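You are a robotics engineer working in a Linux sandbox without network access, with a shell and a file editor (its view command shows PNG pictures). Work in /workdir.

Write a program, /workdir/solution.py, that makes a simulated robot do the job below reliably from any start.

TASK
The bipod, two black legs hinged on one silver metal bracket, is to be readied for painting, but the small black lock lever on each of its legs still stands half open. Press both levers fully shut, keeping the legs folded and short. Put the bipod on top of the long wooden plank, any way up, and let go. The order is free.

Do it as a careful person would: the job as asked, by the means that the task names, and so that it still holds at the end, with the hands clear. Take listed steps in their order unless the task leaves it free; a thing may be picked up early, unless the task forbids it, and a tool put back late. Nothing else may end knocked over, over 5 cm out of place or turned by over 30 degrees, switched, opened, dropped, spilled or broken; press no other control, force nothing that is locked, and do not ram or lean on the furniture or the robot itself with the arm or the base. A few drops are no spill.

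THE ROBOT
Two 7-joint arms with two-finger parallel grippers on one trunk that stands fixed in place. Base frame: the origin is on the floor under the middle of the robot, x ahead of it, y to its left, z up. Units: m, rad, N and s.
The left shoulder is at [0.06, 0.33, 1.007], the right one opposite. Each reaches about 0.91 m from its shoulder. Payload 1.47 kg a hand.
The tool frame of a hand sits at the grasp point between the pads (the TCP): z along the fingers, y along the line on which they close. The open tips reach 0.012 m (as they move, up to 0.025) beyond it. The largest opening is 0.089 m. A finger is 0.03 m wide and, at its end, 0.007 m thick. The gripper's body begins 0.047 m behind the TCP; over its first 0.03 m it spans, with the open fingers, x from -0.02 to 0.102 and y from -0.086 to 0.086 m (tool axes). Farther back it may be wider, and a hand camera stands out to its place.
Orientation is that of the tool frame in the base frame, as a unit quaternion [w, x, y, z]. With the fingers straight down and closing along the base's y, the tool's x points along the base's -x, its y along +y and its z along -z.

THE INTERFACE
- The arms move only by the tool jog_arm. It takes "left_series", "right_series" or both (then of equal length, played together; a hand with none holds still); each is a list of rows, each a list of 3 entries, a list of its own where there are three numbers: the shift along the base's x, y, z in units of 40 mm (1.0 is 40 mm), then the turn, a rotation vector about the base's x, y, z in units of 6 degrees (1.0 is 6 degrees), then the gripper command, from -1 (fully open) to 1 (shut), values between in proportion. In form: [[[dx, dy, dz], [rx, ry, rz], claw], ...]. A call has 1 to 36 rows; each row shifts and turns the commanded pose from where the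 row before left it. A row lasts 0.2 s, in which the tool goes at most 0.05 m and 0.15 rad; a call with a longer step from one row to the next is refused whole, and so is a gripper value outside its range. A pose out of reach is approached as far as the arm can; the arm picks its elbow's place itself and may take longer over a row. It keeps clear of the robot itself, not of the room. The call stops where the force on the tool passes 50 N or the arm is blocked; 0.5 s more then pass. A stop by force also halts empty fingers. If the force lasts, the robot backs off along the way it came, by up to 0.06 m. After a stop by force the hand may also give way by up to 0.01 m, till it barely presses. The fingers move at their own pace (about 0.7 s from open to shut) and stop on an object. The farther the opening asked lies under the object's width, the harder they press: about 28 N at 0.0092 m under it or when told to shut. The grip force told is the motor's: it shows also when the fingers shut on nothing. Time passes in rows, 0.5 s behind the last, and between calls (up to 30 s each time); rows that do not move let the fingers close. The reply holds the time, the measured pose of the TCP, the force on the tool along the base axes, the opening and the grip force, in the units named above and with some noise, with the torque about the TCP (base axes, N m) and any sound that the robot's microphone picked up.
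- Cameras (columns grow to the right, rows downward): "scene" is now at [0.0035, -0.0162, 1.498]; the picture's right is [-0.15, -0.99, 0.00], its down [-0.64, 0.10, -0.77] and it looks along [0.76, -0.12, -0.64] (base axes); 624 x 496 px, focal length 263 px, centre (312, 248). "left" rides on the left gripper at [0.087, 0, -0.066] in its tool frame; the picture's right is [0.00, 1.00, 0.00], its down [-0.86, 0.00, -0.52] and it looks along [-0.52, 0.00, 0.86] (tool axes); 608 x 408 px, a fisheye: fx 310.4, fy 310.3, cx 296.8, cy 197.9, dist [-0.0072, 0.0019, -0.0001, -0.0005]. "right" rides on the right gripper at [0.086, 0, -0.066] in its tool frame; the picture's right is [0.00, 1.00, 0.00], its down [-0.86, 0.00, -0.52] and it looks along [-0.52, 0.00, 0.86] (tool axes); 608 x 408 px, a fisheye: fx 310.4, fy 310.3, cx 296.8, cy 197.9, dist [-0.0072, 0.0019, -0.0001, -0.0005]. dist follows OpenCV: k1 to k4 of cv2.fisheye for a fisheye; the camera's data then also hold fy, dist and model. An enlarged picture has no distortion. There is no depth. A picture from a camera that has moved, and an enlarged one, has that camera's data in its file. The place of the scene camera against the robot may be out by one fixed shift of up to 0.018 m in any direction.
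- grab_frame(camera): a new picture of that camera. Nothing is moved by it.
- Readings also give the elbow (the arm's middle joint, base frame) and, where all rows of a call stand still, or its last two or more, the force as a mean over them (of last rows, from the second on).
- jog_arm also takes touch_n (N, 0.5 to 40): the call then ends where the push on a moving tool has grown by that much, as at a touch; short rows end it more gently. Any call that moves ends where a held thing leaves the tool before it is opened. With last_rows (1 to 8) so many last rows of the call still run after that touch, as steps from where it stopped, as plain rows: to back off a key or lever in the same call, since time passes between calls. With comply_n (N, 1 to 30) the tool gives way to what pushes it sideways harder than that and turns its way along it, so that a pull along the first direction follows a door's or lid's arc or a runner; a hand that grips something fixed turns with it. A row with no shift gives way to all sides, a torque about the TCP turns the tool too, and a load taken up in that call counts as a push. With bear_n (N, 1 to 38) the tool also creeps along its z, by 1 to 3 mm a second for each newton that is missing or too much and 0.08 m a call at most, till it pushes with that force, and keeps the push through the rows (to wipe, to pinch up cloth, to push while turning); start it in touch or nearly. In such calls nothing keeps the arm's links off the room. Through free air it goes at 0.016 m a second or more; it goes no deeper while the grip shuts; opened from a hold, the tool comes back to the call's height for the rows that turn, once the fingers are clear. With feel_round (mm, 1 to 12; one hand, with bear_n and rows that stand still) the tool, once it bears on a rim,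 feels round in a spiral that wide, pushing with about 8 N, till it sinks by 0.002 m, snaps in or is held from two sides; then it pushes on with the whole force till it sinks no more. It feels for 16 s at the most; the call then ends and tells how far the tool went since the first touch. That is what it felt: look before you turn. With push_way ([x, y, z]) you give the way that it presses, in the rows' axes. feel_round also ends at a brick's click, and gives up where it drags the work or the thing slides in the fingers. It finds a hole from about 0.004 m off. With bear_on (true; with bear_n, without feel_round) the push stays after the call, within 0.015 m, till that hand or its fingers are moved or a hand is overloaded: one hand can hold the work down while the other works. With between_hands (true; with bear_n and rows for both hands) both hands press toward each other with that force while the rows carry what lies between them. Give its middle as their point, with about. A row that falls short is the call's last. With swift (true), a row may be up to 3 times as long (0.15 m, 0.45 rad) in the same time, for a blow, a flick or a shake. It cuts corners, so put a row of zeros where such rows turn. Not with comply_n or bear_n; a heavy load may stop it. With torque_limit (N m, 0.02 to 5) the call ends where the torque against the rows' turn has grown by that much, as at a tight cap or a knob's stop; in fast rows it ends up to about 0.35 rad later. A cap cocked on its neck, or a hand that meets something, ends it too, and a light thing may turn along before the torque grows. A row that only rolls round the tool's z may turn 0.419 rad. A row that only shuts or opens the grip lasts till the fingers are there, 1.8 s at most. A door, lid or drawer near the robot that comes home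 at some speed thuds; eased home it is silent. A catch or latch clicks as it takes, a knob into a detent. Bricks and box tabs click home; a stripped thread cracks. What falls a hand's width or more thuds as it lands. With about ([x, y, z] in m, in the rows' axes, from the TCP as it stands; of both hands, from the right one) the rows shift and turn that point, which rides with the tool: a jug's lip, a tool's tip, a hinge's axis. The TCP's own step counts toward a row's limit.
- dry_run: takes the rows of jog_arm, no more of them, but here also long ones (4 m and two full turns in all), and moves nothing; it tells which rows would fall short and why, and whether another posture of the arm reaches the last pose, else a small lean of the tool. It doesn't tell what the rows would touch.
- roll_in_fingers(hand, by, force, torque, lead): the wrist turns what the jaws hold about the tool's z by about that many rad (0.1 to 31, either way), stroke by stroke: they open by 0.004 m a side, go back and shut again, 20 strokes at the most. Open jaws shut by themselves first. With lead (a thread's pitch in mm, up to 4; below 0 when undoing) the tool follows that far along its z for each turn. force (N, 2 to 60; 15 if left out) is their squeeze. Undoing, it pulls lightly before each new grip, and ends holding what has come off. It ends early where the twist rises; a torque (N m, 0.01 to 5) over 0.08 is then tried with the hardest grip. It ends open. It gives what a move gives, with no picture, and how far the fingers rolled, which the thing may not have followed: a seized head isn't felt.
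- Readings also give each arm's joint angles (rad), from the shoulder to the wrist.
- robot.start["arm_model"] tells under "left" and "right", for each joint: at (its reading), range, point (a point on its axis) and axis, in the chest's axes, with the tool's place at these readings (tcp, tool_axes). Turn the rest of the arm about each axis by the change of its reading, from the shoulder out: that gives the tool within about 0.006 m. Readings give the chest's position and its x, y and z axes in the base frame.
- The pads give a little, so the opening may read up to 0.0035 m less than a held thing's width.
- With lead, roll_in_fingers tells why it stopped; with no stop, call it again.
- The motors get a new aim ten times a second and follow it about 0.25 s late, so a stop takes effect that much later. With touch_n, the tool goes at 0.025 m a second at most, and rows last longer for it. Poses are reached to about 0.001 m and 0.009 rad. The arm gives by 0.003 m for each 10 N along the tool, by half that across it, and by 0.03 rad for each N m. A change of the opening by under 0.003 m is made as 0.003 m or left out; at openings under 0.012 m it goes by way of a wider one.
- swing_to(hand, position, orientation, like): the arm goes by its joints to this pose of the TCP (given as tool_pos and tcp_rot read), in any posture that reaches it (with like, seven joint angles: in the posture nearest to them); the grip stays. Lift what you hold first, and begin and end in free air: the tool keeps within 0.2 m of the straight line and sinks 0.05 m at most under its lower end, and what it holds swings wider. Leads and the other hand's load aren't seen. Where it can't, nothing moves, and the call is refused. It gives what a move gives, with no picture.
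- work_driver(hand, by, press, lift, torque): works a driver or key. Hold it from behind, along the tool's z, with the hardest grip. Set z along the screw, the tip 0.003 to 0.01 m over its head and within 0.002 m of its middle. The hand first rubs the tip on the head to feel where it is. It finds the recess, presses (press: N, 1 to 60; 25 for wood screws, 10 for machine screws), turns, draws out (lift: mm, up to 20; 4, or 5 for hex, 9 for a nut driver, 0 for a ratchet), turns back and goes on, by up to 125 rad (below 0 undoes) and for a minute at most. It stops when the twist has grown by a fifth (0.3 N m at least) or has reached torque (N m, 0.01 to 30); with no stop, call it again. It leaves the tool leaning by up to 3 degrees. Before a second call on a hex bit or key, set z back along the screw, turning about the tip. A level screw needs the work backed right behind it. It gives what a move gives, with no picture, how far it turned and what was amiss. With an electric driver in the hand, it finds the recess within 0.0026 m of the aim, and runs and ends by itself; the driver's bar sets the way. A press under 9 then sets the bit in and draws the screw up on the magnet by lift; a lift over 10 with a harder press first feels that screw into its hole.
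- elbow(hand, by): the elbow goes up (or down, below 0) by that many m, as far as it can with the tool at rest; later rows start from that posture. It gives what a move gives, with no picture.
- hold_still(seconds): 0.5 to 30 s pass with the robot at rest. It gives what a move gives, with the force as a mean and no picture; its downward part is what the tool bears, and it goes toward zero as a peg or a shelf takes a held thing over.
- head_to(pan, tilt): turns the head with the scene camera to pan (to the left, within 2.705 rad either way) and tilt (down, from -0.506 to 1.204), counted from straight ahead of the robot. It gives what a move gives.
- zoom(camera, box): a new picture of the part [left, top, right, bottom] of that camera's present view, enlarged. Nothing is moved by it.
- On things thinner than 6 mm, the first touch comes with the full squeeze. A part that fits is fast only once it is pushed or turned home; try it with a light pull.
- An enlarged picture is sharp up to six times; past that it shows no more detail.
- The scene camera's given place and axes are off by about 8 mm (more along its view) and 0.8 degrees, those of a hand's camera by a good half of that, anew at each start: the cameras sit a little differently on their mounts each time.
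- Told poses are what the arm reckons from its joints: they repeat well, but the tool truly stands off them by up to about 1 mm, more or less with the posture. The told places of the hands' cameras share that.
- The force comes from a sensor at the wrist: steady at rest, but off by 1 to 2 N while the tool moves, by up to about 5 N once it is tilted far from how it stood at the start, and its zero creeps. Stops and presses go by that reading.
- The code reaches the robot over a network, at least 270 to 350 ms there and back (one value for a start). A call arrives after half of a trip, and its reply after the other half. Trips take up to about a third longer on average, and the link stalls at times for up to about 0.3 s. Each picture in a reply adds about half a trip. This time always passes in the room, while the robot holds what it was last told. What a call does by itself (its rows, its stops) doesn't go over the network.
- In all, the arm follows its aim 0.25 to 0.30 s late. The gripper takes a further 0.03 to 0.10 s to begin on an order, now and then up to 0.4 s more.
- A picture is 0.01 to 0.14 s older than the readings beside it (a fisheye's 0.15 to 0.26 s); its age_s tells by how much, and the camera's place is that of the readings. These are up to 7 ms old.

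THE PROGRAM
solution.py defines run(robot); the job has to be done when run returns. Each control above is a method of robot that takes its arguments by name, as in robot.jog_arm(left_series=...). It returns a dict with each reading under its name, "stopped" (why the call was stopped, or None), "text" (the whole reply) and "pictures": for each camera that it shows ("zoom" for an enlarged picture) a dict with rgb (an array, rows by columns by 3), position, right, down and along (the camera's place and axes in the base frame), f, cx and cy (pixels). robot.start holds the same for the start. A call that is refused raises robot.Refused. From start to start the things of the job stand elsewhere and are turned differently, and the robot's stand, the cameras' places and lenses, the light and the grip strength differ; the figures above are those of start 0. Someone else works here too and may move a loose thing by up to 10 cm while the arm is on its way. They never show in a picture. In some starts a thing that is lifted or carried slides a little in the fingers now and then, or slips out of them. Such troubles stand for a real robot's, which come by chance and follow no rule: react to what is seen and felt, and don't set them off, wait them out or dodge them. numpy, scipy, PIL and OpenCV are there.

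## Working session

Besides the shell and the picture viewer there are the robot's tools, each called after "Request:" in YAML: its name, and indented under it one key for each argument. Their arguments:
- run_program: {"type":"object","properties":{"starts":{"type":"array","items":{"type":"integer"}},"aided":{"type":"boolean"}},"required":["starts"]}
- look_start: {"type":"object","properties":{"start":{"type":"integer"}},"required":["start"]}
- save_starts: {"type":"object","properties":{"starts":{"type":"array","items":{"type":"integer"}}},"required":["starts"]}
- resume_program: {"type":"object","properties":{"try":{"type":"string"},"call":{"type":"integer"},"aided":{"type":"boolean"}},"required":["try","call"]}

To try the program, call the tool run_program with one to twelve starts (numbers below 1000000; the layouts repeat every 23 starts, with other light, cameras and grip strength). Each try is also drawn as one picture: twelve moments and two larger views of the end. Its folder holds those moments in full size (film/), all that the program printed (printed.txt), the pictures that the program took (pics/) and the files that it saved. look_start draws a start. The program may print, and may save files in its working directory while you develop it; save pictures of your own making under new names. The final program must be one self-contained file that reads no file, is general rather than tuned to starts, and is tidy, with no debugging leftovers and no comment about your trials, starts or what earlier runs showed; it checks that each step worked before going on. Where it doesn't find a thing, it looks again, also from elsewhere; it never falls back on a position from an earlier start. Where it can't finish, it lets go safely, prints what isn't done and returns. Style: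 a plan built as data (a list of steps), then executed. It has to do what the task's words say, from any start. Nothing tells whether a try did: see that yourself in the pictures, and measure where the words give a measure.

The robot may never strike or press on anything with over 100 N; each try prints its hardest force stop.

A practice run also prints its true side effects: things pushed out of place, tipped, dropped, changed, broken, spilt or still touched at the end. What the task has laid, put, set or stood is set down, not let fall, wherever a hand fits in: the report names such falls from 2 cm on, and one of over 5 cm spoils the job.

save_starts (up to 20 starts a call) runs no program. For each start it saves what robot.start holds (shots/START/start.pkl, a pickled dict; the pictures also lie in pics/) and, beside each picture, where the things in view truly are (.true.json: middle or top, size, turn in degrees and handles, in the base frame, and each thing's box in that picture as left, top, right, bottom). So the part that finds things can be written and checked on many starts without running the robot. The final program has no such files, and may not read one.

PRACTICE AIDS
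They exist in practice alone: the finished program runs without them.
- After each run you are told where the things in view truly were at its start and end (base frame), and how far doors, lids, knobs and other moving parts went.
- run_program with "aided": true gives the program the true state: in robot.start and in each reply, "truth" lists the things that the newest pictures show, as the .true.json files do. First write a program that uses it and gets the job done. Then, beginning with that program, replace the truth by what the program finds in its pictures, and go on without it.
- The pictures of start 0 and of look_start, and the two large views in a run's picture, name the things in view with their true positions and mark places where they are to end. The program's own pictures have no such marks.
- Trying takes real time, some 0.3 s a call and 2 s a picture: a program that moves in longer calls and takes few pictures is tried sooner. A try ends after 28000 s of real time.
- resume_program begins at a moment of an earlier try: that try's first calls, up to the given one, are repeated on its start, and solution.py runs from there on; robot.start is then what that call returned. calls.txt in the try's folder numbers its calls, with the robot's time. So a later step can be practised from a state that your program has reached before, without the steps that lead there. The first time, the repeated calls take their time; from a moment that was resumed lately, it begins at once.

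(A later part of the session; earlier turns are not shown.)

View /workdir/pics/a.png

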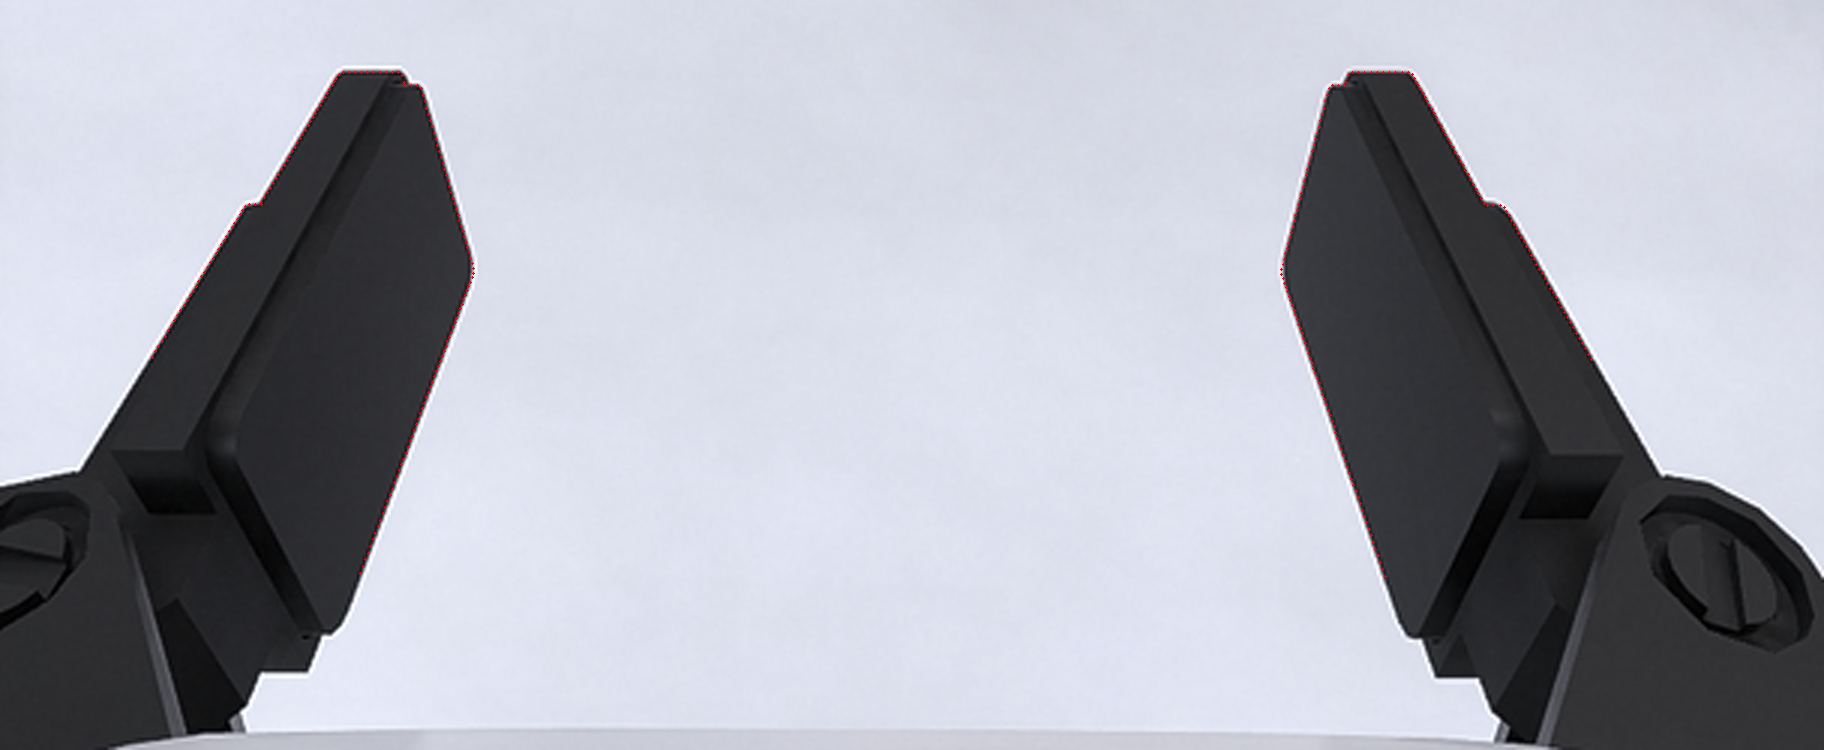

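```bash
cd /workdir && ls -la . dev && cat dev/a_vision.py
```

```text
.:
total 44
drwxr-xr-x  7 agent agent 4096 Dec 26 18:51 .
drwxr-xr-x 22 root  root  4096 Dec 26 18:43 ..
drwxr-xr-x  2 agent agent 4096 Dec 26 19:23 dev
-rw-r--r--  1 agent agent  323 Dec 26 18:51 mont.py
drwxr-xr-x  2 agent agent 4096 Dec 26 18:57 pics
drwxr-xr-x  6 agent agent 4096 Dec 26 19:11 runs
drwxr-xr-x 14 agent agent 4096 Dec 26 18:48 shots
-rw-r--r--  1 agent agent 7511 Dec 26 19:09 solution.py
drwxr-xr-x  3 agent agent 4096 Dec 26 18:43 start0
-rw-r--r--  1 agent agent  730 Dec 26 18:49 summ.py

dev:
total 104
drwxr-xr-x 2 agent agent  4096 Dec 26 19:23 .
drwxr-xr-x 7 agent agent  4096 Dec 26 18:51 ..
-rw-r--r-- 1 agent agent 15420 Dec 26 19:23 a_vision.py
-rw-r--r-- 1 agent agent  2306 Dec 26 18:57 ba.py
-rw-r--r-- 1 agent agent  1034 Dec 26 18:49 e1.py
-rw-r--r-- 1 agent agent  1799 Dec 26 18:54 e2.py
-rw-r--r-- 1 agent agent  1429 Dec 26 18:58 e3.py
-rw-r--r-- 1 agent agent  2294 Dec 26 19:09 e4.py
-rw-r--r-- 1 agent agent  1155 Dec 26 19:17 ffit.py
-rw-r--r-- 1 agent agent  1891 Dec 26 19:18 ffit2.py
-rw-r--r-- 1 agent agent  1097 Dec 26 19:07 fing.py
-rw-r--r-- 1 agent agent   176 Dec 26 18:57 he11.npy
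-rw-r--r-- 1 agent agent   262 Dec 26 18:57 io_.py
-rw-r--r-- 1 agent agent   751 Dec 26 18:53 k1.py
-rw-r--r-- 1 agent agent  5217 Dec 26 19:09 lib.py
-rw-r--r-- 1 agent agent   890 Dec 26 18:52 loc.py
-rw-r--r-- 1 agent agent  1792 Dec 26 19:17 mfit.npy
-rw-r--r-- 1 agent agent  4815 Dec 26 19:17 mfit.py
-rw-r--r-- 1 agent agent  1435 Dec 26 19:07 sect.py
-rw-r--r-- 1 agent agent  2088 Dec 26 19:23 t_cal.py
-rw-r--r-- 1 agent agent  3172 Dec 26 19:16 vis.py
"""Shut both lock levers of the bipod, then lay the bipod on the long plank."""
from collections import Counter, namedtuple
from functools import partial
from itertools import product

import cv2
import numpy as np
from scipy.spatial.transform import Rotation

BENCH = 0.80                              # height at which the search for things begins
PLANK_SIZE = np.array([0.38, 0.089, 0.038])
CAMERA = np.array([0.0865, 0.0, -0.066])  # hand camera, in the tool frame
CAMERA_TILT = 0.543                       # between its view and the fingers
WIDE_OPEN = 0.0888
FINGER_TIP = 0.025                        # beyond the TCP, with the fingers nearly shut
FINGER_HALF_WIDTH = 0.015


class Setback(Exception):
    """A step did not go as meant."""


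# ---------------------------------------------------------------- geometry

def frame(place=(0, 0, 0), turn=(0, 0, 0)):
    pose = np.eye(4)
    pose[:3, :3] = cv2.Rodrigues(np.array(turn, float))[0]
    pose[:3, 3] = place
    return pose


def apply(pose, points):
    return np.asarray(points, float) @ pose[:3, :3].T + pose[:3, 3]


def raised(pose, height):
    return frame((0, 0, height)) @ pose


def wrap(angle):
    return (angle + np.pi) % (2 * np.pi) - np.pi


def level_way(yaw):
    return np.array([np.cos(yaw), np.sin(yaw), 0.0])


def heading(pose):
    return np.arctan2(pose[1, 0], pose[0, 0])


def roll_of(pose):
    return np.arctan2(pose[2, 1], pose[2, 2])


def lying(place, yaw, roll=0.0):
    return frame(place, (0, 0, yaw)) @ frame(turn=(roll, 0, 0))


def tool_pose(place, yaw, lean=0.0):
    """Fingers down, camera toward yaw; lean swings the fingertips toward yaw too."""
    return frame(place, (0, 0, yaw)) @ frame(turn=(0, -lean, 0)) @ np.diag([1.0, -1, -1, 1])


def tool_angles(pose):
    return np.array([np.arctan2(pose[0, 1], -pose[1, 1]), np.arctan2(pose[2, 0], -pose[2, 2])])


# ---------------------------------------------------------------- shapes (given in mm)

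# Convex parts: crisp ones have exact outlines, rough ones only the thing's colour,
# and blank ones tell nothing but hide what lies behind them.
Shape = namedtuple("Shape", "crisp rough blank")


def box(xs, ys, zs):
    return np.array(list(product(xs, ys, zs))) / 1000


def prism(xs, section):
    return np.array([(x, y, z) for x in xs for y, z in section]) / 1000


def ball(centre, radius):
    ways = np.array([way for way in product((-1, 0, 1), repeat=3) if any(way)], float)
    return (centre + radius * ways / np.linalg.norm(ways, axis=1, keepdims=True)) / 1000


def mirrored(parts):
    return parts + [part * (1, -1, 1) for part in parts]


# The bipod's frame lies in its middle: x runs from the feet to the bracket, and z is up
# while it rests on the bracket's base.
LEG_PARTS = [
    prism((5, -94), [(-7.4, -5.5), (-4.5, 8.1), (3.7, 6.5), (5.9, 1.4), (2.7, -5.7), (-2.3, -8.4)]),
    prism((-94.5, -121.6), [(-10, -5.9), (-6.1, 11.4), (4.7, 9.9), (8.7, 3.4), (6.3, -6.5), (-2.8, -10.3)]),
    prism((-122, -140), [(-6.2, -4.3), (-3.7, 7), (2.9, 5.6), (4.8, 1.6), (2.1, -4.8)]),
]
LEGS = ([apply(frame((0.0771, 0.012, 0.0002), (0, -0.021, -0.012)), part) for part in LEG_PARTS]
        + [apply(frame((0.0723, -0.0123, 0.0001), (0, 0.01, 0.024)), part * (1, -1, 1))
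           for part in LEG_PARTS]
        + [prism((-22, -45), [(-7.3, 8.5), (-7.3, 19.9), (-10.9, 18.4), (-11, 11)]),
           prism((-23.2, -47.7), [(-25.1, 1.1), (-23.5, 4.3), (-20.8, -5.5), (-23.5, -7.1)])])
FEET = [(-76.6, 13.3, -2), (-80.8, -15.3, 0)]
BRACKET = prism((42, 92), [(-16, -15), (16, -15), (26.5, 25), (-26, 25)])
BULK = np.vstack([*LEGS, BRACKET, *(ball(foot, 13) for foot in FEET)])

# parts: half open, about the hinge; press: the fingertip's place on the shut lever;
# view: the sideways step from which its outline shows best.
Lever = namedtuple("Lever", "hinge parts press view")
LEVERS = {
    "left": Lever(
        (-0.0315, 0.025, 0.0074),
        [prism((-12.8, 12.8), [(-7, 11.4), (3.4, 2.9), (4.8, -0.2), (3.8, -2.3), (-0.6, -4.7), (-4.2, -0.6)])],
        (-0.0315, 0.0165, 0.0105), -0.045),
    "right": Lever(
        (-0.0356, -0.0123, 0.0151),
        [prism((-12.8, 12.8), [(1.2, 3.5), (-1.9, 5.7), (-7.1, 6), (-8, 2.7), (-1.9, -0.9), (0, 0)]),
         prism((-12.8, 12.8), [(-6.5, 6), (-8.8, 5.4), (-12.7, 3.9), (-13, 1.9), (-8, 2.6)])],
        (-0.0356, -0.0255, 0.0115), 0.045),
}


def lever_parts(name, shut):
    hinge = frame(LEVERS[name].hinge, (np.pi / 4 * shut, 0, 0))
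    return [apply(hinge, part) for part in LEVERS[name].parts]


def bipod_shape(shut):
    levers = [part for name in LEVERS for part in lever_parts(name, name in shut)]
    return Shape(LEGS + levers, [ball(foot, 12) for foot in FEET],
                 [BRACKET, *(ball(foot, 18) for foot in FEET)])


def underside(roll):
    """How far the level bipod reaches below its middle."""
    return -apply(frame(turn=(roll, 0, 0)), BULK)[:, 2].min()


# The plank's frame lies in the middle of its top.
PLANK = Shape([np.array(list(product((-0.5, 0.5), (-0.5, 0.5), (-1, 0)))) * PLANK_SIZE], [], [])

OPEN_FINGERS = Shape(
    mirrored([box((-14.1, 14.1), (46.5, 52.5), (-25, 11.3)),
              box((-13.7, 13.7), (44.2, 46.5), (-25, 9.8)),
              box((-8.8, 8.8), (46.5, 57.6), (-25, -0.6))]),
    [], mirrored([box((-20, 20), (42, 90), (-60, -24))]))


def gripper_parts(opening):
    """A generous hull of what the hand camera sees of its own hand."""
    inner = opening * 500 - 1
    tip = np.interp(opening, (0.045, 0.07, WIDE_OPEN), (26, 21, 14))
    finger = box((-16, 16), (inner, inner + 16), (-45, tip))
    link = np.vstack([box((-19, 19), (inner, inner + 20), (-50, tip - 36)),
                      box((-19, 19), (inner + 20, inner + 60), (-60, tip - 54))])
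    return mirrored([finger, link]) + [box((-25, 25), (-90, 90), (-70, -45))]


# ---------------------------------------------------------------- seeing

def sample(image, pixels):
    pixels = pixels.astype(np.float32)
    return cv2.remap(image, pixels[..., 0], pixels[..., 1], cv2.INTER_LINEAR, borderValue=(np.nan,) * 3)


def paint(size, clouds):
    mask = np.zeros(size, np.uint8)
    for cloud in clouds:
        corners = np.round(np.clip(cloud, -2e4, 2e4) * 16).astype(np.int32)
        cv2.fillConvexPoly(mask, cv2.convexHull(corners), 1, shift=4)
    return mask


def grown(mask, pixels):
    return cv2.dilate(mask, cv2.getStructuringElement(cv2.MORPH_ELLIPSE, (2 * pixels + 1,) * 2))


def fisheye_pixels(lens, x, y):
    """Where a fisheye picture shows the rays (x, y, 1)."""
    radius = np.hypot(x, y) + 1e-12
    angle = np.arctan(radius)
    scale = angle * np.polyval([*lens["dist"][::-1], 1], angle ** 2) / radius
    return np.stack([lens["cx"] + lens["f"] * x * scale, lens["cy"] + lens["fy"] * y * scale], -1)


class View:
    """A picture as a pinhole camera's, with maps of how black and how wooden each pixel is."""

    def __init__(self, picture, correction=np.eye(4), hidden=()):
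        self.position = apply(correction, picture["position"])
        self.axes = np.array([picture[axis] for axis in ("right", "down", "along")]) @ correction[:3, :3].T
        rgb = cv2.GaussianBlur(picture["rgb"].astype(np.float32), (0, 0), 0.7)
        self.focal, self.centre = picture["f"], np.array([picture["cx"], picture["cy"]])
        if picture.get("model") == "fisheye":
            self.focal, self.centre = 380.0, np.array([540.0, 320.0])
            y, x = (np.mgrid[:640, :1080] - self.centre[::-1, None, None]) / self.focal
            rgb = sample(rgb, fisheye_pixels(picture, x, y))
        self.size = rgb.shape[:2]
        rgb[paint(self.size, [self.project(part) for part in hidden]) > 0] = np.nan
        seen = rgb[::4, ::4][np.isfinite(rgb[::4, ::4, 0])]
        bright = seen[seen[:, 2] >= np.percentile(seen[:, 2], 80)]
        self.rgb = rgb / np.median(bright, axis=0)
        red, green, blue = np.moveaxis(self.rgb, -1, 0)
        self.black = np.clip((0.68 - red) / 0.53, 0, 1)
        self.wood = np.clip(((green - blue) / (green + blue + 0.2) - 0.02) / 0.13, 0, 1)

    def project(self, points):
        local = (points - self.position) @ self.axes.T
        return self.centre + self.focal * local[..., :2] / np.maximum(local[..., 2:], 1e-3)

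    def silhouette(self, parts, pose):
        return paint(self.size, [self.project(apply(pose, part)) for part in parts])

    def pixels_per_metre(self, point):
        return self.focal / max((point - self.position) @ self.axes[2], 0.05)

    def from_above(self, image, centre, cells, cell):
        """The image laid on the level plane through centre; columns run along x, rows along y."""
        rows, columns = np.mgrid[-cells:cells + 1, -cells:cells + 1] * cell
        return sample(image, self.project(centre + np.stack([columns, rows, 0 * rows], -1)))


def search(view, image, shape, centre, extent, cell, count):
    """The likeliest level poses of a shape within extent of centre, the best first."""
    half = int(np.abs(np.vstack(shape.crisp + shape.rough)).max() / cell * 1.1) + 12
    cells = int(extent / cell)
    evidence = np.nan_to_num(2 * view.from_above(image, centre, cells + half, cell) - 1)
    slant = (centre - view.position)[:2] / (view.position[2] - centre[2])
    yaws = np.radians(np.arange(0, 360, 6))

    def stamp(parts, yaw):
        turned = [apply(lying((0, 0, 0), yaw), part) for part in parts]
        return paint((2 * half + 1,) * 2, [(p[:, :2] + p[:, 2:] * slant) / cell + half for p in turned])

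    scores = []
    for yaw in yaws:
        inside = stamp(shape.crisp + shape.rough, yaw)
        whole = inside | stamp(shape.blank, yaw)
        around = grown(whole, 5) - whole
        pattern = (inside / inside.sum() - around / around.sum()).astype(np.float32)
        scores.append(cv2.matchTemplate(evidence, pattern, cv2.TM_CCORR))
    rows, columns = np.mgrid[-cells:cells + 1, -cells:cells + 1] * cell
    scores = np.array(scores) - 0.02 * np.hypot(rows, columns) / extent
    poses = []
    for _ in range(count):
        turn, row, column = np.unravel_index(scores.argmax(), scores.shape)
        shift = np.array([columns[row, column], rows[row, column], 0])
        poses.append(lying(centre + shift, yaws[turn]))
        alike = np.abs(wrap(yaws - yaws[turn])) < 1.6
        scores[alike[:, None, None] & (np.hypot(columns - shift[0], rows - shift[1]) < 0.06)] = -9
    return poses


def outline(view, shape, pose, spacing=5):
    """Points on the shape's visible outline, with their outward directions in the picture."""
    points, outward = [np.zeros((0, 3))], [np.zeros((0, 2))]
    for part in shape.crisp:
        pixels = view.project(apply(pose, part))
        ring = cv2.convexHull(pixels.astype(np.float32), returnPoints=False).ravel()
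        run = pixels[np.roll(ring, -1)] - pixels[ring]
        length = np.linalg.norm(run, axis=1)
        counts = np.minimum(np.round(length / spacing), 200).astype(int)
        edge = np.repeat(np.arange(len(ring)), counts)
        share = (np.arange(len(edge)) - (counts.cumsum() - counts)[edge] + 0.5) / counts[edge]
        points.append(part[ring][edge] + (part[np.roll(ring, -1)] - part[ring])[edge] * share[:, None])
        outward.append(run[edge, ::-1] * (1, -1) / length[edge, None])
    points, outward = np.vstack(points), np.vstack(outward)
    if not len(points):
        return points, outward
    covered = view.silhouette(shape.crisp + shape.blank, pose) + 0 * view.black
    beyond = view.project(apply(pose, points))[:, None] + outward[:, None] * np.array([[2.5], [5]])
    visible = sample(covered, beyond).sum(axis=1) < 0.3
    return points[visible], outward[visible]


def edge_gaps(image, pixels, outward, radius):
    """How far outward of each pixel the image falls off; NaN where it does not."""
    steps = np.arange(-radius - 1, radius + 2)
    profile = sample(image, pixels[:, None] + outward[:, None] * steps[:, None])
    fall, steps = np.nan_to_num(profile[:, :-2] - profile[:, 2:]), steps[1:-1]
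    best = np.clip(np.argmax(fall * np.exp(-0.5 * (steps / radius) ** 2), axis=1), 1, len(steps) - 2)
    before, peak, after = (fall[np.arange(len(fall)), best + k] for k in (-1, 0, 1))
    gaps = steps[best] + np.clip(0.5 * (before - after) / np.minimum(before - 2 * peak + after, -1e-6), -1, 1)
    return np.where(peak > 0.06, gaps, np.nan)


def support(view, image, points, outward, pose, slack):
    """The share of outline points that have an edge within slack (m)."""
    if len(points) < 6:
        return 0.0
    limit = max(1.2, slack * view.pixels_per_metre(apply(pose, points.mean(axis=0))))
    gaps = edge_gaps(image, view.project(apply(pose, points)), outward, int(limit) + 3)
    return float(np.mean(np.abs(gaps) < limit))


def fit(view, image, shape, guess, freedom, ranges):
    """Moves a pose till the shape's outline lies on the image's edges.

    freedom: how far it may shift along and turn about its own axes; ranges: how far edges
    are looked for in each round (m). Returns the pose and its outline's support.
    """
    change, pose = np.zeros(6), guess
    stiffness = 1 / np.square(freedom)
    for reach in ranges:
        points, outward = outline(view, shape, pose)
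        if len(points) < 20:
            return pose, 0.0
        radius = max(3, int(reach * view.pixels_per_metre(apply(pose, points.mean(axis=0)))))
        pixels = view.project(apply(pose, points))
        gaps = edge_gaps(image, pixels, outward, radius)
        found = np.isfinite(gaps)
        nudged = [guess @ frame(*np.split(change + 1e-5 * axis, 2)) for axis in np.eye(6)]
        slopes = np.array([((view.project(apply(p, points)) - pixels) * outward).sum(axis=1) / 1e-5
                           for p in nudged])[:, found]
        step = np.zeros(6)
        for spread in radius * np.array([1, 0.5, 0.3, 0.25]):
            weights = 100 / len(points) / (spread ** 2 + (gaps[found] - step @ slopes) ** 2)
            step = np.linalg.solve((slopes * weights) @ slopes.T + np.diag(stiffness),
                                   (slopes * weights) @ gaps[found] - stiffness * change)
        change += step
        pose = guess @ frame(*np.split(change, 2))
    return pose, support(view, image, *outline(view, shape, pose), pose, ranges[-1] / 2)


def finger_offset(view, tool):
    """The shift, in the tool frame, by which the camera misplaces its own open fingers."""
    shape = Shape(*([part - CAMERA for part in parts] for parts in OPEN_FINGERS))
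    guesses = [tool @ frame(CAMERA + (0, y, z)) for y, z in product((0, -0.007, 0.007), (0, -0.008, 0.008))]
    fits = [fit(view, view.black, shape, guess, [0.008] * 3 + [0.006] * 3,
                (0.007, 0.005, 0.003, 0.002, 0.001, 0.001)) for guess in guesses]
    pose, score = max(fits, key=lambda result: result[1])
    return np.linalg.inv(tool) @ pose @ frame(-CAMERA), score


def lever_looks_shut(view, pose, name):
    """Checks the stretch of the shut lever's outline that the open lever would hide."""
    points, outward = outline(view, bipod_shape({name}), pose, spacing=2)
    scale = view.pixels_per_metre(apply(pose, LEVERS[name].hinge))
    open_lever = view.silhouette(lever_parts(name, False), pose).astype(np.float32)
    beyond = view.project(apply(pose, points)) + outward * 0.0015 * scale
    telling = sample(open_lever, beyond[:, None])[:, 0] > 0.5
    return support(view, view.black, points[telling], outward[telling], pose, 0.0006)
```

```bash
cd /workdir && cat dev/lib.py dev/t_cal.py dev/io_.py dev/e4.py summ.py
```

```text
import numpy as np, cv2, pickle
from scipy.spatial.transform import Rotation as Rot

def quat_to_mat(q):
    return Rot.from_quat([q[1],q[2],q[3],q[0]]).as_matrix()
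def mat_to_quat(R):
    x,y,z,w=Rot.from_matrix(R).as_quat(); return [float(w),float(x),float(y),float(z)]
def rz(a): return Rot.from_rotvec([0,0,a]).as_matrix()
def ry(a): return Rot.from_rotvec([0,a,0]).as_matrix()
def rx(a): return Rot.from_rotvec([a,0,0]).as_matrix()
DOWN=np.diag([-1.,1.,-1.])
class Bot:
    def __init__(s,robot):
        s.r=robot; s.last=robot.start; s.claw={'left':-1.,'right':-1.}
        for h in s.claw:
            w=s.last[h+'_grip_width']; s.claw[h]=float(np.clip(1-2*w/0.0888,-1,1))
    def pose(s,h):
        return np.array(s.last[h+'_tool_pos']),quat_to_mat(s.last[h+'_tcp_rot'])
    def call(s,name,**k):
        r=getattr(s.r,name)(**k)
        if 'left_tool_pos' in r: s.last=r
        return r
    def rows(s,h,p,R,claw=None,step=0.04,turn=0.12,n=None):
        p0,R0=s.pose(h)
        d=np.array(p)-p0; rv=Rot.from_matrix(R@R0.T).as_rotvec()
        if claw is not None: s.claw[h]=claw
        n=n or int(max(1,np.ceil(np.linalg.norm(d)/step),np.ceil(np.linalg.norm(rv)/turn)))
        return [[(d/n/0.04).tolist(),(np.degrees(rv)/n/6).tolist(),s.claw[h]] for _ in range(n)]
    def move(s,h,p,R=None,claw=None,step=0.04,turn=0.12,n=None,**k):
        if R is None: R=s.pose(h)[1]
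        rows=s.rows(h,p,R,claw,step,turn,n)
        for i in range(0,len(rows),36):
            r=s.call('jog_arm',**{h+'_series':rows[i:i+36]},**k)
            if r['stopped']: break
        p1,R1=s.pose(h)
        print('move',h,np.round(p,4),'got',np.round(p1,4),'rot err %.3f'%np.linalg.norm(Rot.from_matrix(R@R1.T).as_rotvec()),'F',r[h+'_contact_force'],'w',r[h+'_grip_width'],r['stopped'])
        return r
    def grip(s,h,claw):
        s.claw[h]=claw
        r=s.call('jog_arm',**{h+'_series':[[[0,0,0],[0,0,0],claw]]})
        print('grip',h,claw,r[h+'_grip_width'],r[h+'_finger_force'],r[h+'_contact_force'])
        return r
def project(c,P):
    P=np.asarray(P,float)-np.array(c['position'])
    x=P@np.array(c['right']);y=P@np.array(c['down']);z=P@np.array(c['along'])
    if c.get('model')=='fisheye':
        r=np.hypot(x,y)+1e-12; th=np.arctan2(r,z); k=c['dist']
        td=th*(1+k[0]*th**2+k[1]*th**4+k[2]*th**6+k[3]*th**8)
        return np.stack([c['cx']+c['f']*td*x/r,c['cy']+c['fy']*td*y/r],-1)
    return np.stack([c['cx']+c['f']*x/z,c['cy']+c.get('fy',c['f'])*y/z],-1)
def truth(r):
    t=r.get('truth')
    if isinstance(t,dict): t=t.get('things',t)
    return {a['name']:a for a in t}

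class Kin:
    def __init__(s,start,h):
        m=start['arm_model'][h]
        C=np.array(start['chest axes']).T; c=np.array(start['chest position'])
        s.at=np.array(m['at']); s.rng=np.array(m['range'])
        s.pt=np.array(m['point'])@C.T+c; s.ax=np.array(m['axis'])@C.T; s.ax/=np.linalg.norm(s.ax,axis=1)[:,None]
        s.tcp=C@np.array(m['tcp'])+c; s.R=Rot.from_matrix(C@np.array(m['tool_axes']).T).as_matrix()
    def fk(s,q):
        Rs=Rot.from_rotvec(s.ax*(np.array(q)-s.at)[:,None]).as_matrix()
        R=np.eye(3); t=np.zeros(3); P=[];A=[]
        for i in range(7):
            P.append(R@s.pt[i]+t); A.append(R@s.ax[i])
            t=t+R@(s.pt[i]-Rs[i]@s.pt[i]); R=R@Rs[i]
        return R@s.tcp+t,R@s.R,np.array(P),np.array(A)
    def ik(s,p,R,q0,it=60,margin=0.05):
        q=np.array(q0,float)
        for _ in range(it):
            p1,R1,P,A=s.fk(q)
            e=np.r_[p-p1,0.25*Rot.from_matrix(R@R1.T).as_rotvec()]
            if np.linalg.norm(e)<2e-4: break
            J=np.r_[np.cross(A,p1-P).T,0.25*A.T]
            dq=J.T@np.linalg.solve(J@J.T+2e-4*np.eye(6),e)
            dq*=min(1,0.3/np.abs(dq).max())
            q=np.clip(q+dq,s.rng[:,0]+margin,s.rng[:,1]-margin)
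        return q,np.linalg.norm(e)

def tool(yaw,pitch=0.): return rz(yaw)@ry(-pitch)@np.diag([1.,-1,-1])
def wrap(a): return (a+np.pi)%(2*np.pi)-np.pi
def go(b,h,p,yaw,pitch=0.,claw=None,step=0.04,turn=0.12,**k):
    p0,R0=b.pose(h); y0=np.arctan2(R0[0,1],-R0[1,1]); t0=np.arctan2(R0[2,0],-R0[2,2])
    d=np.array(p)-p0
    n=int(max(1,np.ceil(np.linalg.norm(d)/step),np.ceil(np.hypot(yaw-y0,pitch-t0)/turn)))
    if claw is not None: b.claw[h]=claw
    rows=[];R=R0
    for i in range(1,n+1):
        R1=tool(y0+(yaw-y0)*i/n,t0+(pitch-t0)*i/n)
        rows.append([(d/n/0.04).tolist(),(np.degrees(Rot.from_matrix(R1@R.T).as_rotvec())/6).tolist(),b.claw[h]]);R=R1
    for i in range(0,len(rows),36):
        r=b.call('jog_arm',**{h+'_series':rows[i:i+36]},**k)
        if r['stopped']: break
    p1,R1=b.pose(h)
    print('go',h,np.round(p,4),'err',np.round((p1-p)*1000,1),'rot %.3f'%np.linalg.norm(Rot.from_matrix(R@R1.T).as_rotvec()),'F',r[h+'_contact_force'],r[h+'_moment'],'w',r[h+'_grip_width'],r['stopped'],r[h+'_joint angles'],[l for l in r['text'].split('\n') if 'hear' in l or 'reach' in l])
    return r
def park(b,h):
    s=1 if h=='left' else -1
    yaw=s*0.3
    r=b.call('swing_to',hand=h,position=[0.42,s*0.45,1.08],orientation=mat_to_quat(tool(yaw,0.)),like=[-0.3,-0.3,0,1.9,0,1.5,0])
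    print('park',h,r['time'],r[h+'_joint angles'],r[h+'_tool_pos'],r['stopped'])
CAM=np.array([0.0865,0,-0.066])
import sys,time,pickle; sys.path.insert(0,'/workdir/dev')
from a_vision import *; from io_ import *; from summ import things
from lib import quat_to_mat
np.set_printoptions(precision=1,suppress=True,linewidth=170)
ims=[]
for n in range(12):
    s=pickle.load(open(f'shots/{n}/start.pkl','rb')); T=things(n)
    for h in('left','right'):
        tool=np.eye(4); tool[:3,:3]=quat_to_mat(s[h+'_tcp_rot']); tool[:3,3]=s[h+'_tool_pos']
        t=time.time(); v=View(s['pictures'][h]); off,sc=finger_offset(v,tool)
        print(n,h,'%.2f'%sc,(apply(off,CAMERA)-CAMERA)*1000,np.degrees(Rotation.from_matrix(off[:3,:3]).as_rotvec()),'%.1fs'%(time.time()-t),end=' | ')
        v=View(s['pictures'][h],tool@np.linalg.inv(off)@np.linalg.inv(tool),[apply(tool,p) for p in gripper_parts(WIDE_OPEN)])
        if h=='left':
            b=T['bipod']; P=lying([*b['centre'][:2],0.8],np.radians(b['yaw']))@frame((-0.073,0,0.015))
            t=time.time()
            R=[fit(v,v.black,bipod_shape(()),g,(0.02,0.02,0.004,0.02,0.01,0.2),(0.008,0.005,0.003,0.002,0.0014)) for g in search(v,v.black,bipod_shape(()),P[:3,3]+[0.03,0.02,0],0.14,0.0025,3)]
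            p,sc=max(R,key=lambda r:r[1])
            print(np.round([r[1] for r in R],2).tolist(),(p-P)[:3,3]*1000,'%.1f'%np.degrees(wrap(heading(p)-heading(P))),'%.1fs'%(time.time()-t))
        else:
            b=T['length of timber']; P=lying([*b['centre'][:2],0.838],np.radians(b['yaw']))
            t=time.time()
            R=[fit(v,v.wood,PLANK,g,(0.03,0.03,0.004,0.01,0.005,0.2),(0.025,0.015,0.008,0.004,0.003)) for g in search(v,v.wood,PLANK,P[:3,3]+[0.03,0.02,0],0.14,0.005,1)]
            p,sc=max(R,key=lambda r:r[1])
            print(np.round([r[1] for r in R],2).tolist(),(p-P)[:3,3]*1000,'%.1f'%np.degrees(wrap(2*(heading(p)-heading(P)))/2),'%.1fs'%(time.time()-t))
        if n in(0,6,7) and h=='right':
            ims.append(np.hstack([np.nan_to_num(v.rgb*200,nan=60).clip(0,255),np.nan_to_num(np.dstack([v.wood,v.black,v.black*0])*255,nan=60)]).astype(np.uint8))
Image.fromarray(np.vstack(ims)).resize((1620,1440)).save('pics/a.png')
import json,glob,numpy as np
from PIL import Image
def load(p):
    c=json.load(open(p[:-4]+'.json'))
    for k in('position','right','down','along','dist'):
        if k in c: c[k]=np.array(c[k])
    c['rgb']=np.array(Image.open(p).convert('RGB'))
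    return c
def run(robot):
    b=Bot(robot)
    T=truth(robot.start)
    c=np.array(T['bipod']['centre']); yaw=np.radians(T['bipod']['yaw'])
    B=rz(yaw); o=np.array([c[0],c[1],0.8])
    L=lambda x,y,z:o+B@np.array([x,y,z])
    h='left'
    park(b,'right'); park(b,'left')
    b.call('head_to',pan=0.0,tilt=0.75)
    robot.grab_frame(camera='scene')
    z=robot.zoom(camera='scene',box=[120,130,500,380]); print({k:v for k,v in z['pictures']['zoom'].items() if k!='rgb'})
    def over(t,height,yaw=0.,pitch=0.54):
        go(b,h,np.array([t[0],t[1],0.8+height])-tool(yaw,pitch)@CAM,yaw,pitch)
    def snap(box=(137,20,457,340)):
        z=robot.zoom(camera=h,box=list(box)); T=truth(z)
        print('  snap',b.last[h+'_tool_pos'],b.last[h+'_tcp_rot'],b.last[h+'_grip_width'],[(k,T[k].get('now',T[k].get('yaw')),T[k].get('tilt'),T[k]['centre']) for k in T if 'lever' in k or 'bipod' in k or 'inner' in k])
        return T
    over([0.64,0.2],0.42); robot.grab_frame(camera=h)
    over([0.62,0.42],0.2); robot.grab_frame(camera=h); snap((120,60,480,400))
    b.grip(h,1); robot.grab_frame(camera=h); snap((120,60,480,400))
    b.grip(h,-1)
    over(L(-0.07,0,0)-[0.025,0,0],0.21); snap()
    def views():
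        for (x,y,z) in ((-0.105,0,0.085),(-0.105,0.04,0.085),(-0.105,-0.04,0.085)):
            go(b,h,L(x,y,z),yaw); snap()
    views()
    b.grip(h,1)
    for (x,y) in ((-0.104,0.017),(-0.108,-0.0255)):
        go(b,h,L(x,y,0.045+0.025),yaw)
        go(b,h,L(x,y,0.0255+0.025),yaw,step=0.0015,touch_n=4)
        go(b,h,L(x,y,0.06+0.025),yaw)
    b.grip(h,-1)
    views()
    for a,p in ((0,0.54),(-1.57,0.0),(-1.57,0.54),(1.57,0),(-0.8,0.2),(0.8,0.2)):
        R=tool(yaw+a,p); go(b,h,L(-0.075,0,0.02)-R@(CAM+0.2*np.array([-0.517,0,0.856])),yaw+a,p); T=snap()
    c=np.array(T['bipod']['centre']); yaw=np.radians(T['bipod']['yaw']); B=rz(yaw); o=np.array([c[0],c[1],0.8])
    go(b,h,L(-0.06,0,0.08),yaw,claw=-0.5)
    go(b,h,L(-0.06,0,0.029),yaw,step=0.01); snap()
    r=b.grip(h,1); snap()
    print(b.call('hold_still',seconds=1)[h+'_contact_force'])
    go(b,h,L(-0.06,0,0.029+0.047),yaw,step=0.01); snap(); robot.grab_frame(camera=h)
    r=b.call('hold_still',seconds=1); print(r[h+'_contact_force'],r[h+'_moment'])
    r=b.grip(h,-1); print(r['text'])
    go(b,h,L(-0.06,0,0.12),yaw); snap()
import json,glob,pickle,sys
import numpy as np
def things(n):
    T={}
    for c in ('scene','left','right'):
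        for t in json.load(open(f'shots/{n}/pics/000_{c}.true.json'))['things']:
            T.setdefault(t['name'],t)
    return T
if __name__=='__main__':
  for n in sorted(int(p.split('/')[1]) for p in glob.glob('shots/*')):
    T=things(n); s=pickle.load(open(f'shots/{n}/start.pkl','rb'))
    print('---',n, s['left_tool_pos'], s['right_tool_pos'], s['head pan, tilt'], s['chest position'])
    for k,t in T.items():
        if 'lever' in k or k in('bipod','length of timber') or 'leg' not in k and 'foot' not in k:
            print('  ',k,{a:b for a,b in t.items() if a not in('name','box','moves','shut_open')})
```

```bash
cd /workdir && sed -i "1s#.*#import sys,time,pickle; sys.path.insert(0,'/workdir/dev'); sys.path.insert(0,'/workdir')#" dev/t_cal.py && python3 dev/t_cal.py
```

```text
0 left 0.99 [ 5.2  3.9 -3.1] [-0.1  0.5 -0. ] 0.1s | [0.71, 0.35, 0.43] [-1.   4.9 -5.4] 3.7 0.1s
0 right 0.99 [ 0.3 -4.7 -1.7] [-0.2 -0.   0. ] 0.1s | [0.99] [  7.4   1.9 -11. ] 0.5 0.1s
1 left 0.97 [-6.3  5.9  0.8] [ 0.  -0.   0.1] 0.1s | [0.0, 0.0, 0.39] [60.  28.4 -1. ] -176.3 0.1s
1 right 0.96 [2.8 2.4 9.2] [ 0.5 -0.2 -0.3] 0.1s | [0.95] [ 0.6  1.3 -5.3] -0.2 0.1s
2 left 0.98 [ 4.5  4.4 -2.2] [ 0.2  0.2 -0.3] 0.1s | [0.64, 0.39, 0.27] [ 5.3 -2.5 -4. ] -0.2 0.1s
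2 right 0.99 [-2.9 -4.4  7.1] [ 0.2 -0.3 -0.1] 0.1s | [1.0] [ 8.9  1.4 -9.3] -0.0 0.1s
3 left 0.97 [-2.5 -0.8  4.3] [-0.3 -0.3 -0.2] 0.1s | [0.0, 0.0, 0.0] [-52.5  20.    0. ] 134.0 0.1s
3 right 0.91 [-4.2 -2.3  8.4] [ 0.  -0.1 -0.2] 0.1s | [1.0] [  5.1   0.  -11.4] 0.0 0.1s
4 left 1.00 [-0.7  0.2  5. ] [ 0.1 -0.1  0.2] 0.1s | [0.75, 0.27, 0.43] [ 6.2 -1.  -5.4] 0.6 0.1s
4 right 0.97 [ 2.7 -1.6  0.1] [0.1 0.1 0. ] 0.1s | [1.0] [ 4.8 -2.5 -6.4] -0.2 0.1s
5 left 0.94 [ 4.3  1.9 -0.1] [-0.2  0.2  0.1] 0.1s | [0.0, 0.0, 0.45] [-56.2  39.9  -3. ] 175.9 0.1s
5 right 0.93 [ 0.3 -0.1 -7.7] [ 0.1  0.1 -0. ] 0.1s | [0.99] [-0.   0.9 -6.9] 0.3 0.1s
6 left 0.99 [-2.4 -1.3  6.3] [ 0.2 -0.1 -0.2] 0.1s | [0.95, 0.5, 0.44] [10.1 -2.2 -9.6] 1.0 0.1s
6 right 0.95 [-2.3  5.9  0.6] [ 0.6 -0.  -0.1] 0.1s | [0.99] [ 5.2  3.5 -9.8] -0.1 0.1s
7 left 0.99 [ 6.1  3.8 -4. ] [ 0.1  0.1 -0. ] 0.1s | [0.93, 0.61, 0.34] [ 8.9 -2.2 -5.4] 1.6 0.1s
7 right 0.99 [ 0.4 -2.1  1. ] [-0.  -0.1 -0.2] 0.1s | [0.99] [ 5.2 -0.2 -6. ] 0.1 0.1s
8 left 0.99 [ 2.3 -1.4  0.9] [0.  0.1 0.2] 0.1s | [0.97, 0.41, 0.4] [ 6.6 -0.1 -7. ] -0.1 0.1s
8 right 0.95 [-5.4  3.7  2. ] [ 0.2 -0.3  0.2] 0.1s | [0.97] [ 3.2 -0.1 -5.5] -0.8 0.1s
9 left 0.99 [ 1.9 -1.8  5.2] [ 0.1  0.  -0.1] 0.1s | [0.63, 0.35, 0.43] [ 1.9 -5.4 -9. ] -4.6 0.1s
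9 right 0.93 [ 2.3 -0.6 -2. ] [0.2 0.2 0.3] 0.1s | [0.98] [ 6.8 -0.1 -4.5] -0.3 0.1s
10 left 1.00 [-1.2 -0.6  4. ] [ 0.2 -0.2 -0.2] 0.1s | [0.68, 0.32, 0.4] [ 6.3  0.4 -5.3] -0.8 0.1s
10 right 0.99 [ 3.3 -2.7 -0.7] [0.2 0.4 0.1] 0.1s | [1.0] [ 8.6  1.1 -9.5] -0.2 0.1s
11 left 0.98 [-4.8 -2.6  7.4] [-0.2 -0.1 -0.1] 0.1s | [0.9, 0.5, 0.39] [ 3.7  0.1 -8.4] 0.2 0.1s
11 right 0.99 [-2.9  4.8  3.6] [-0.3 -0.1  0. ] 0.1s | [1.0] [ 3.8  1.5 -4.9] -0.1 0.1s
```

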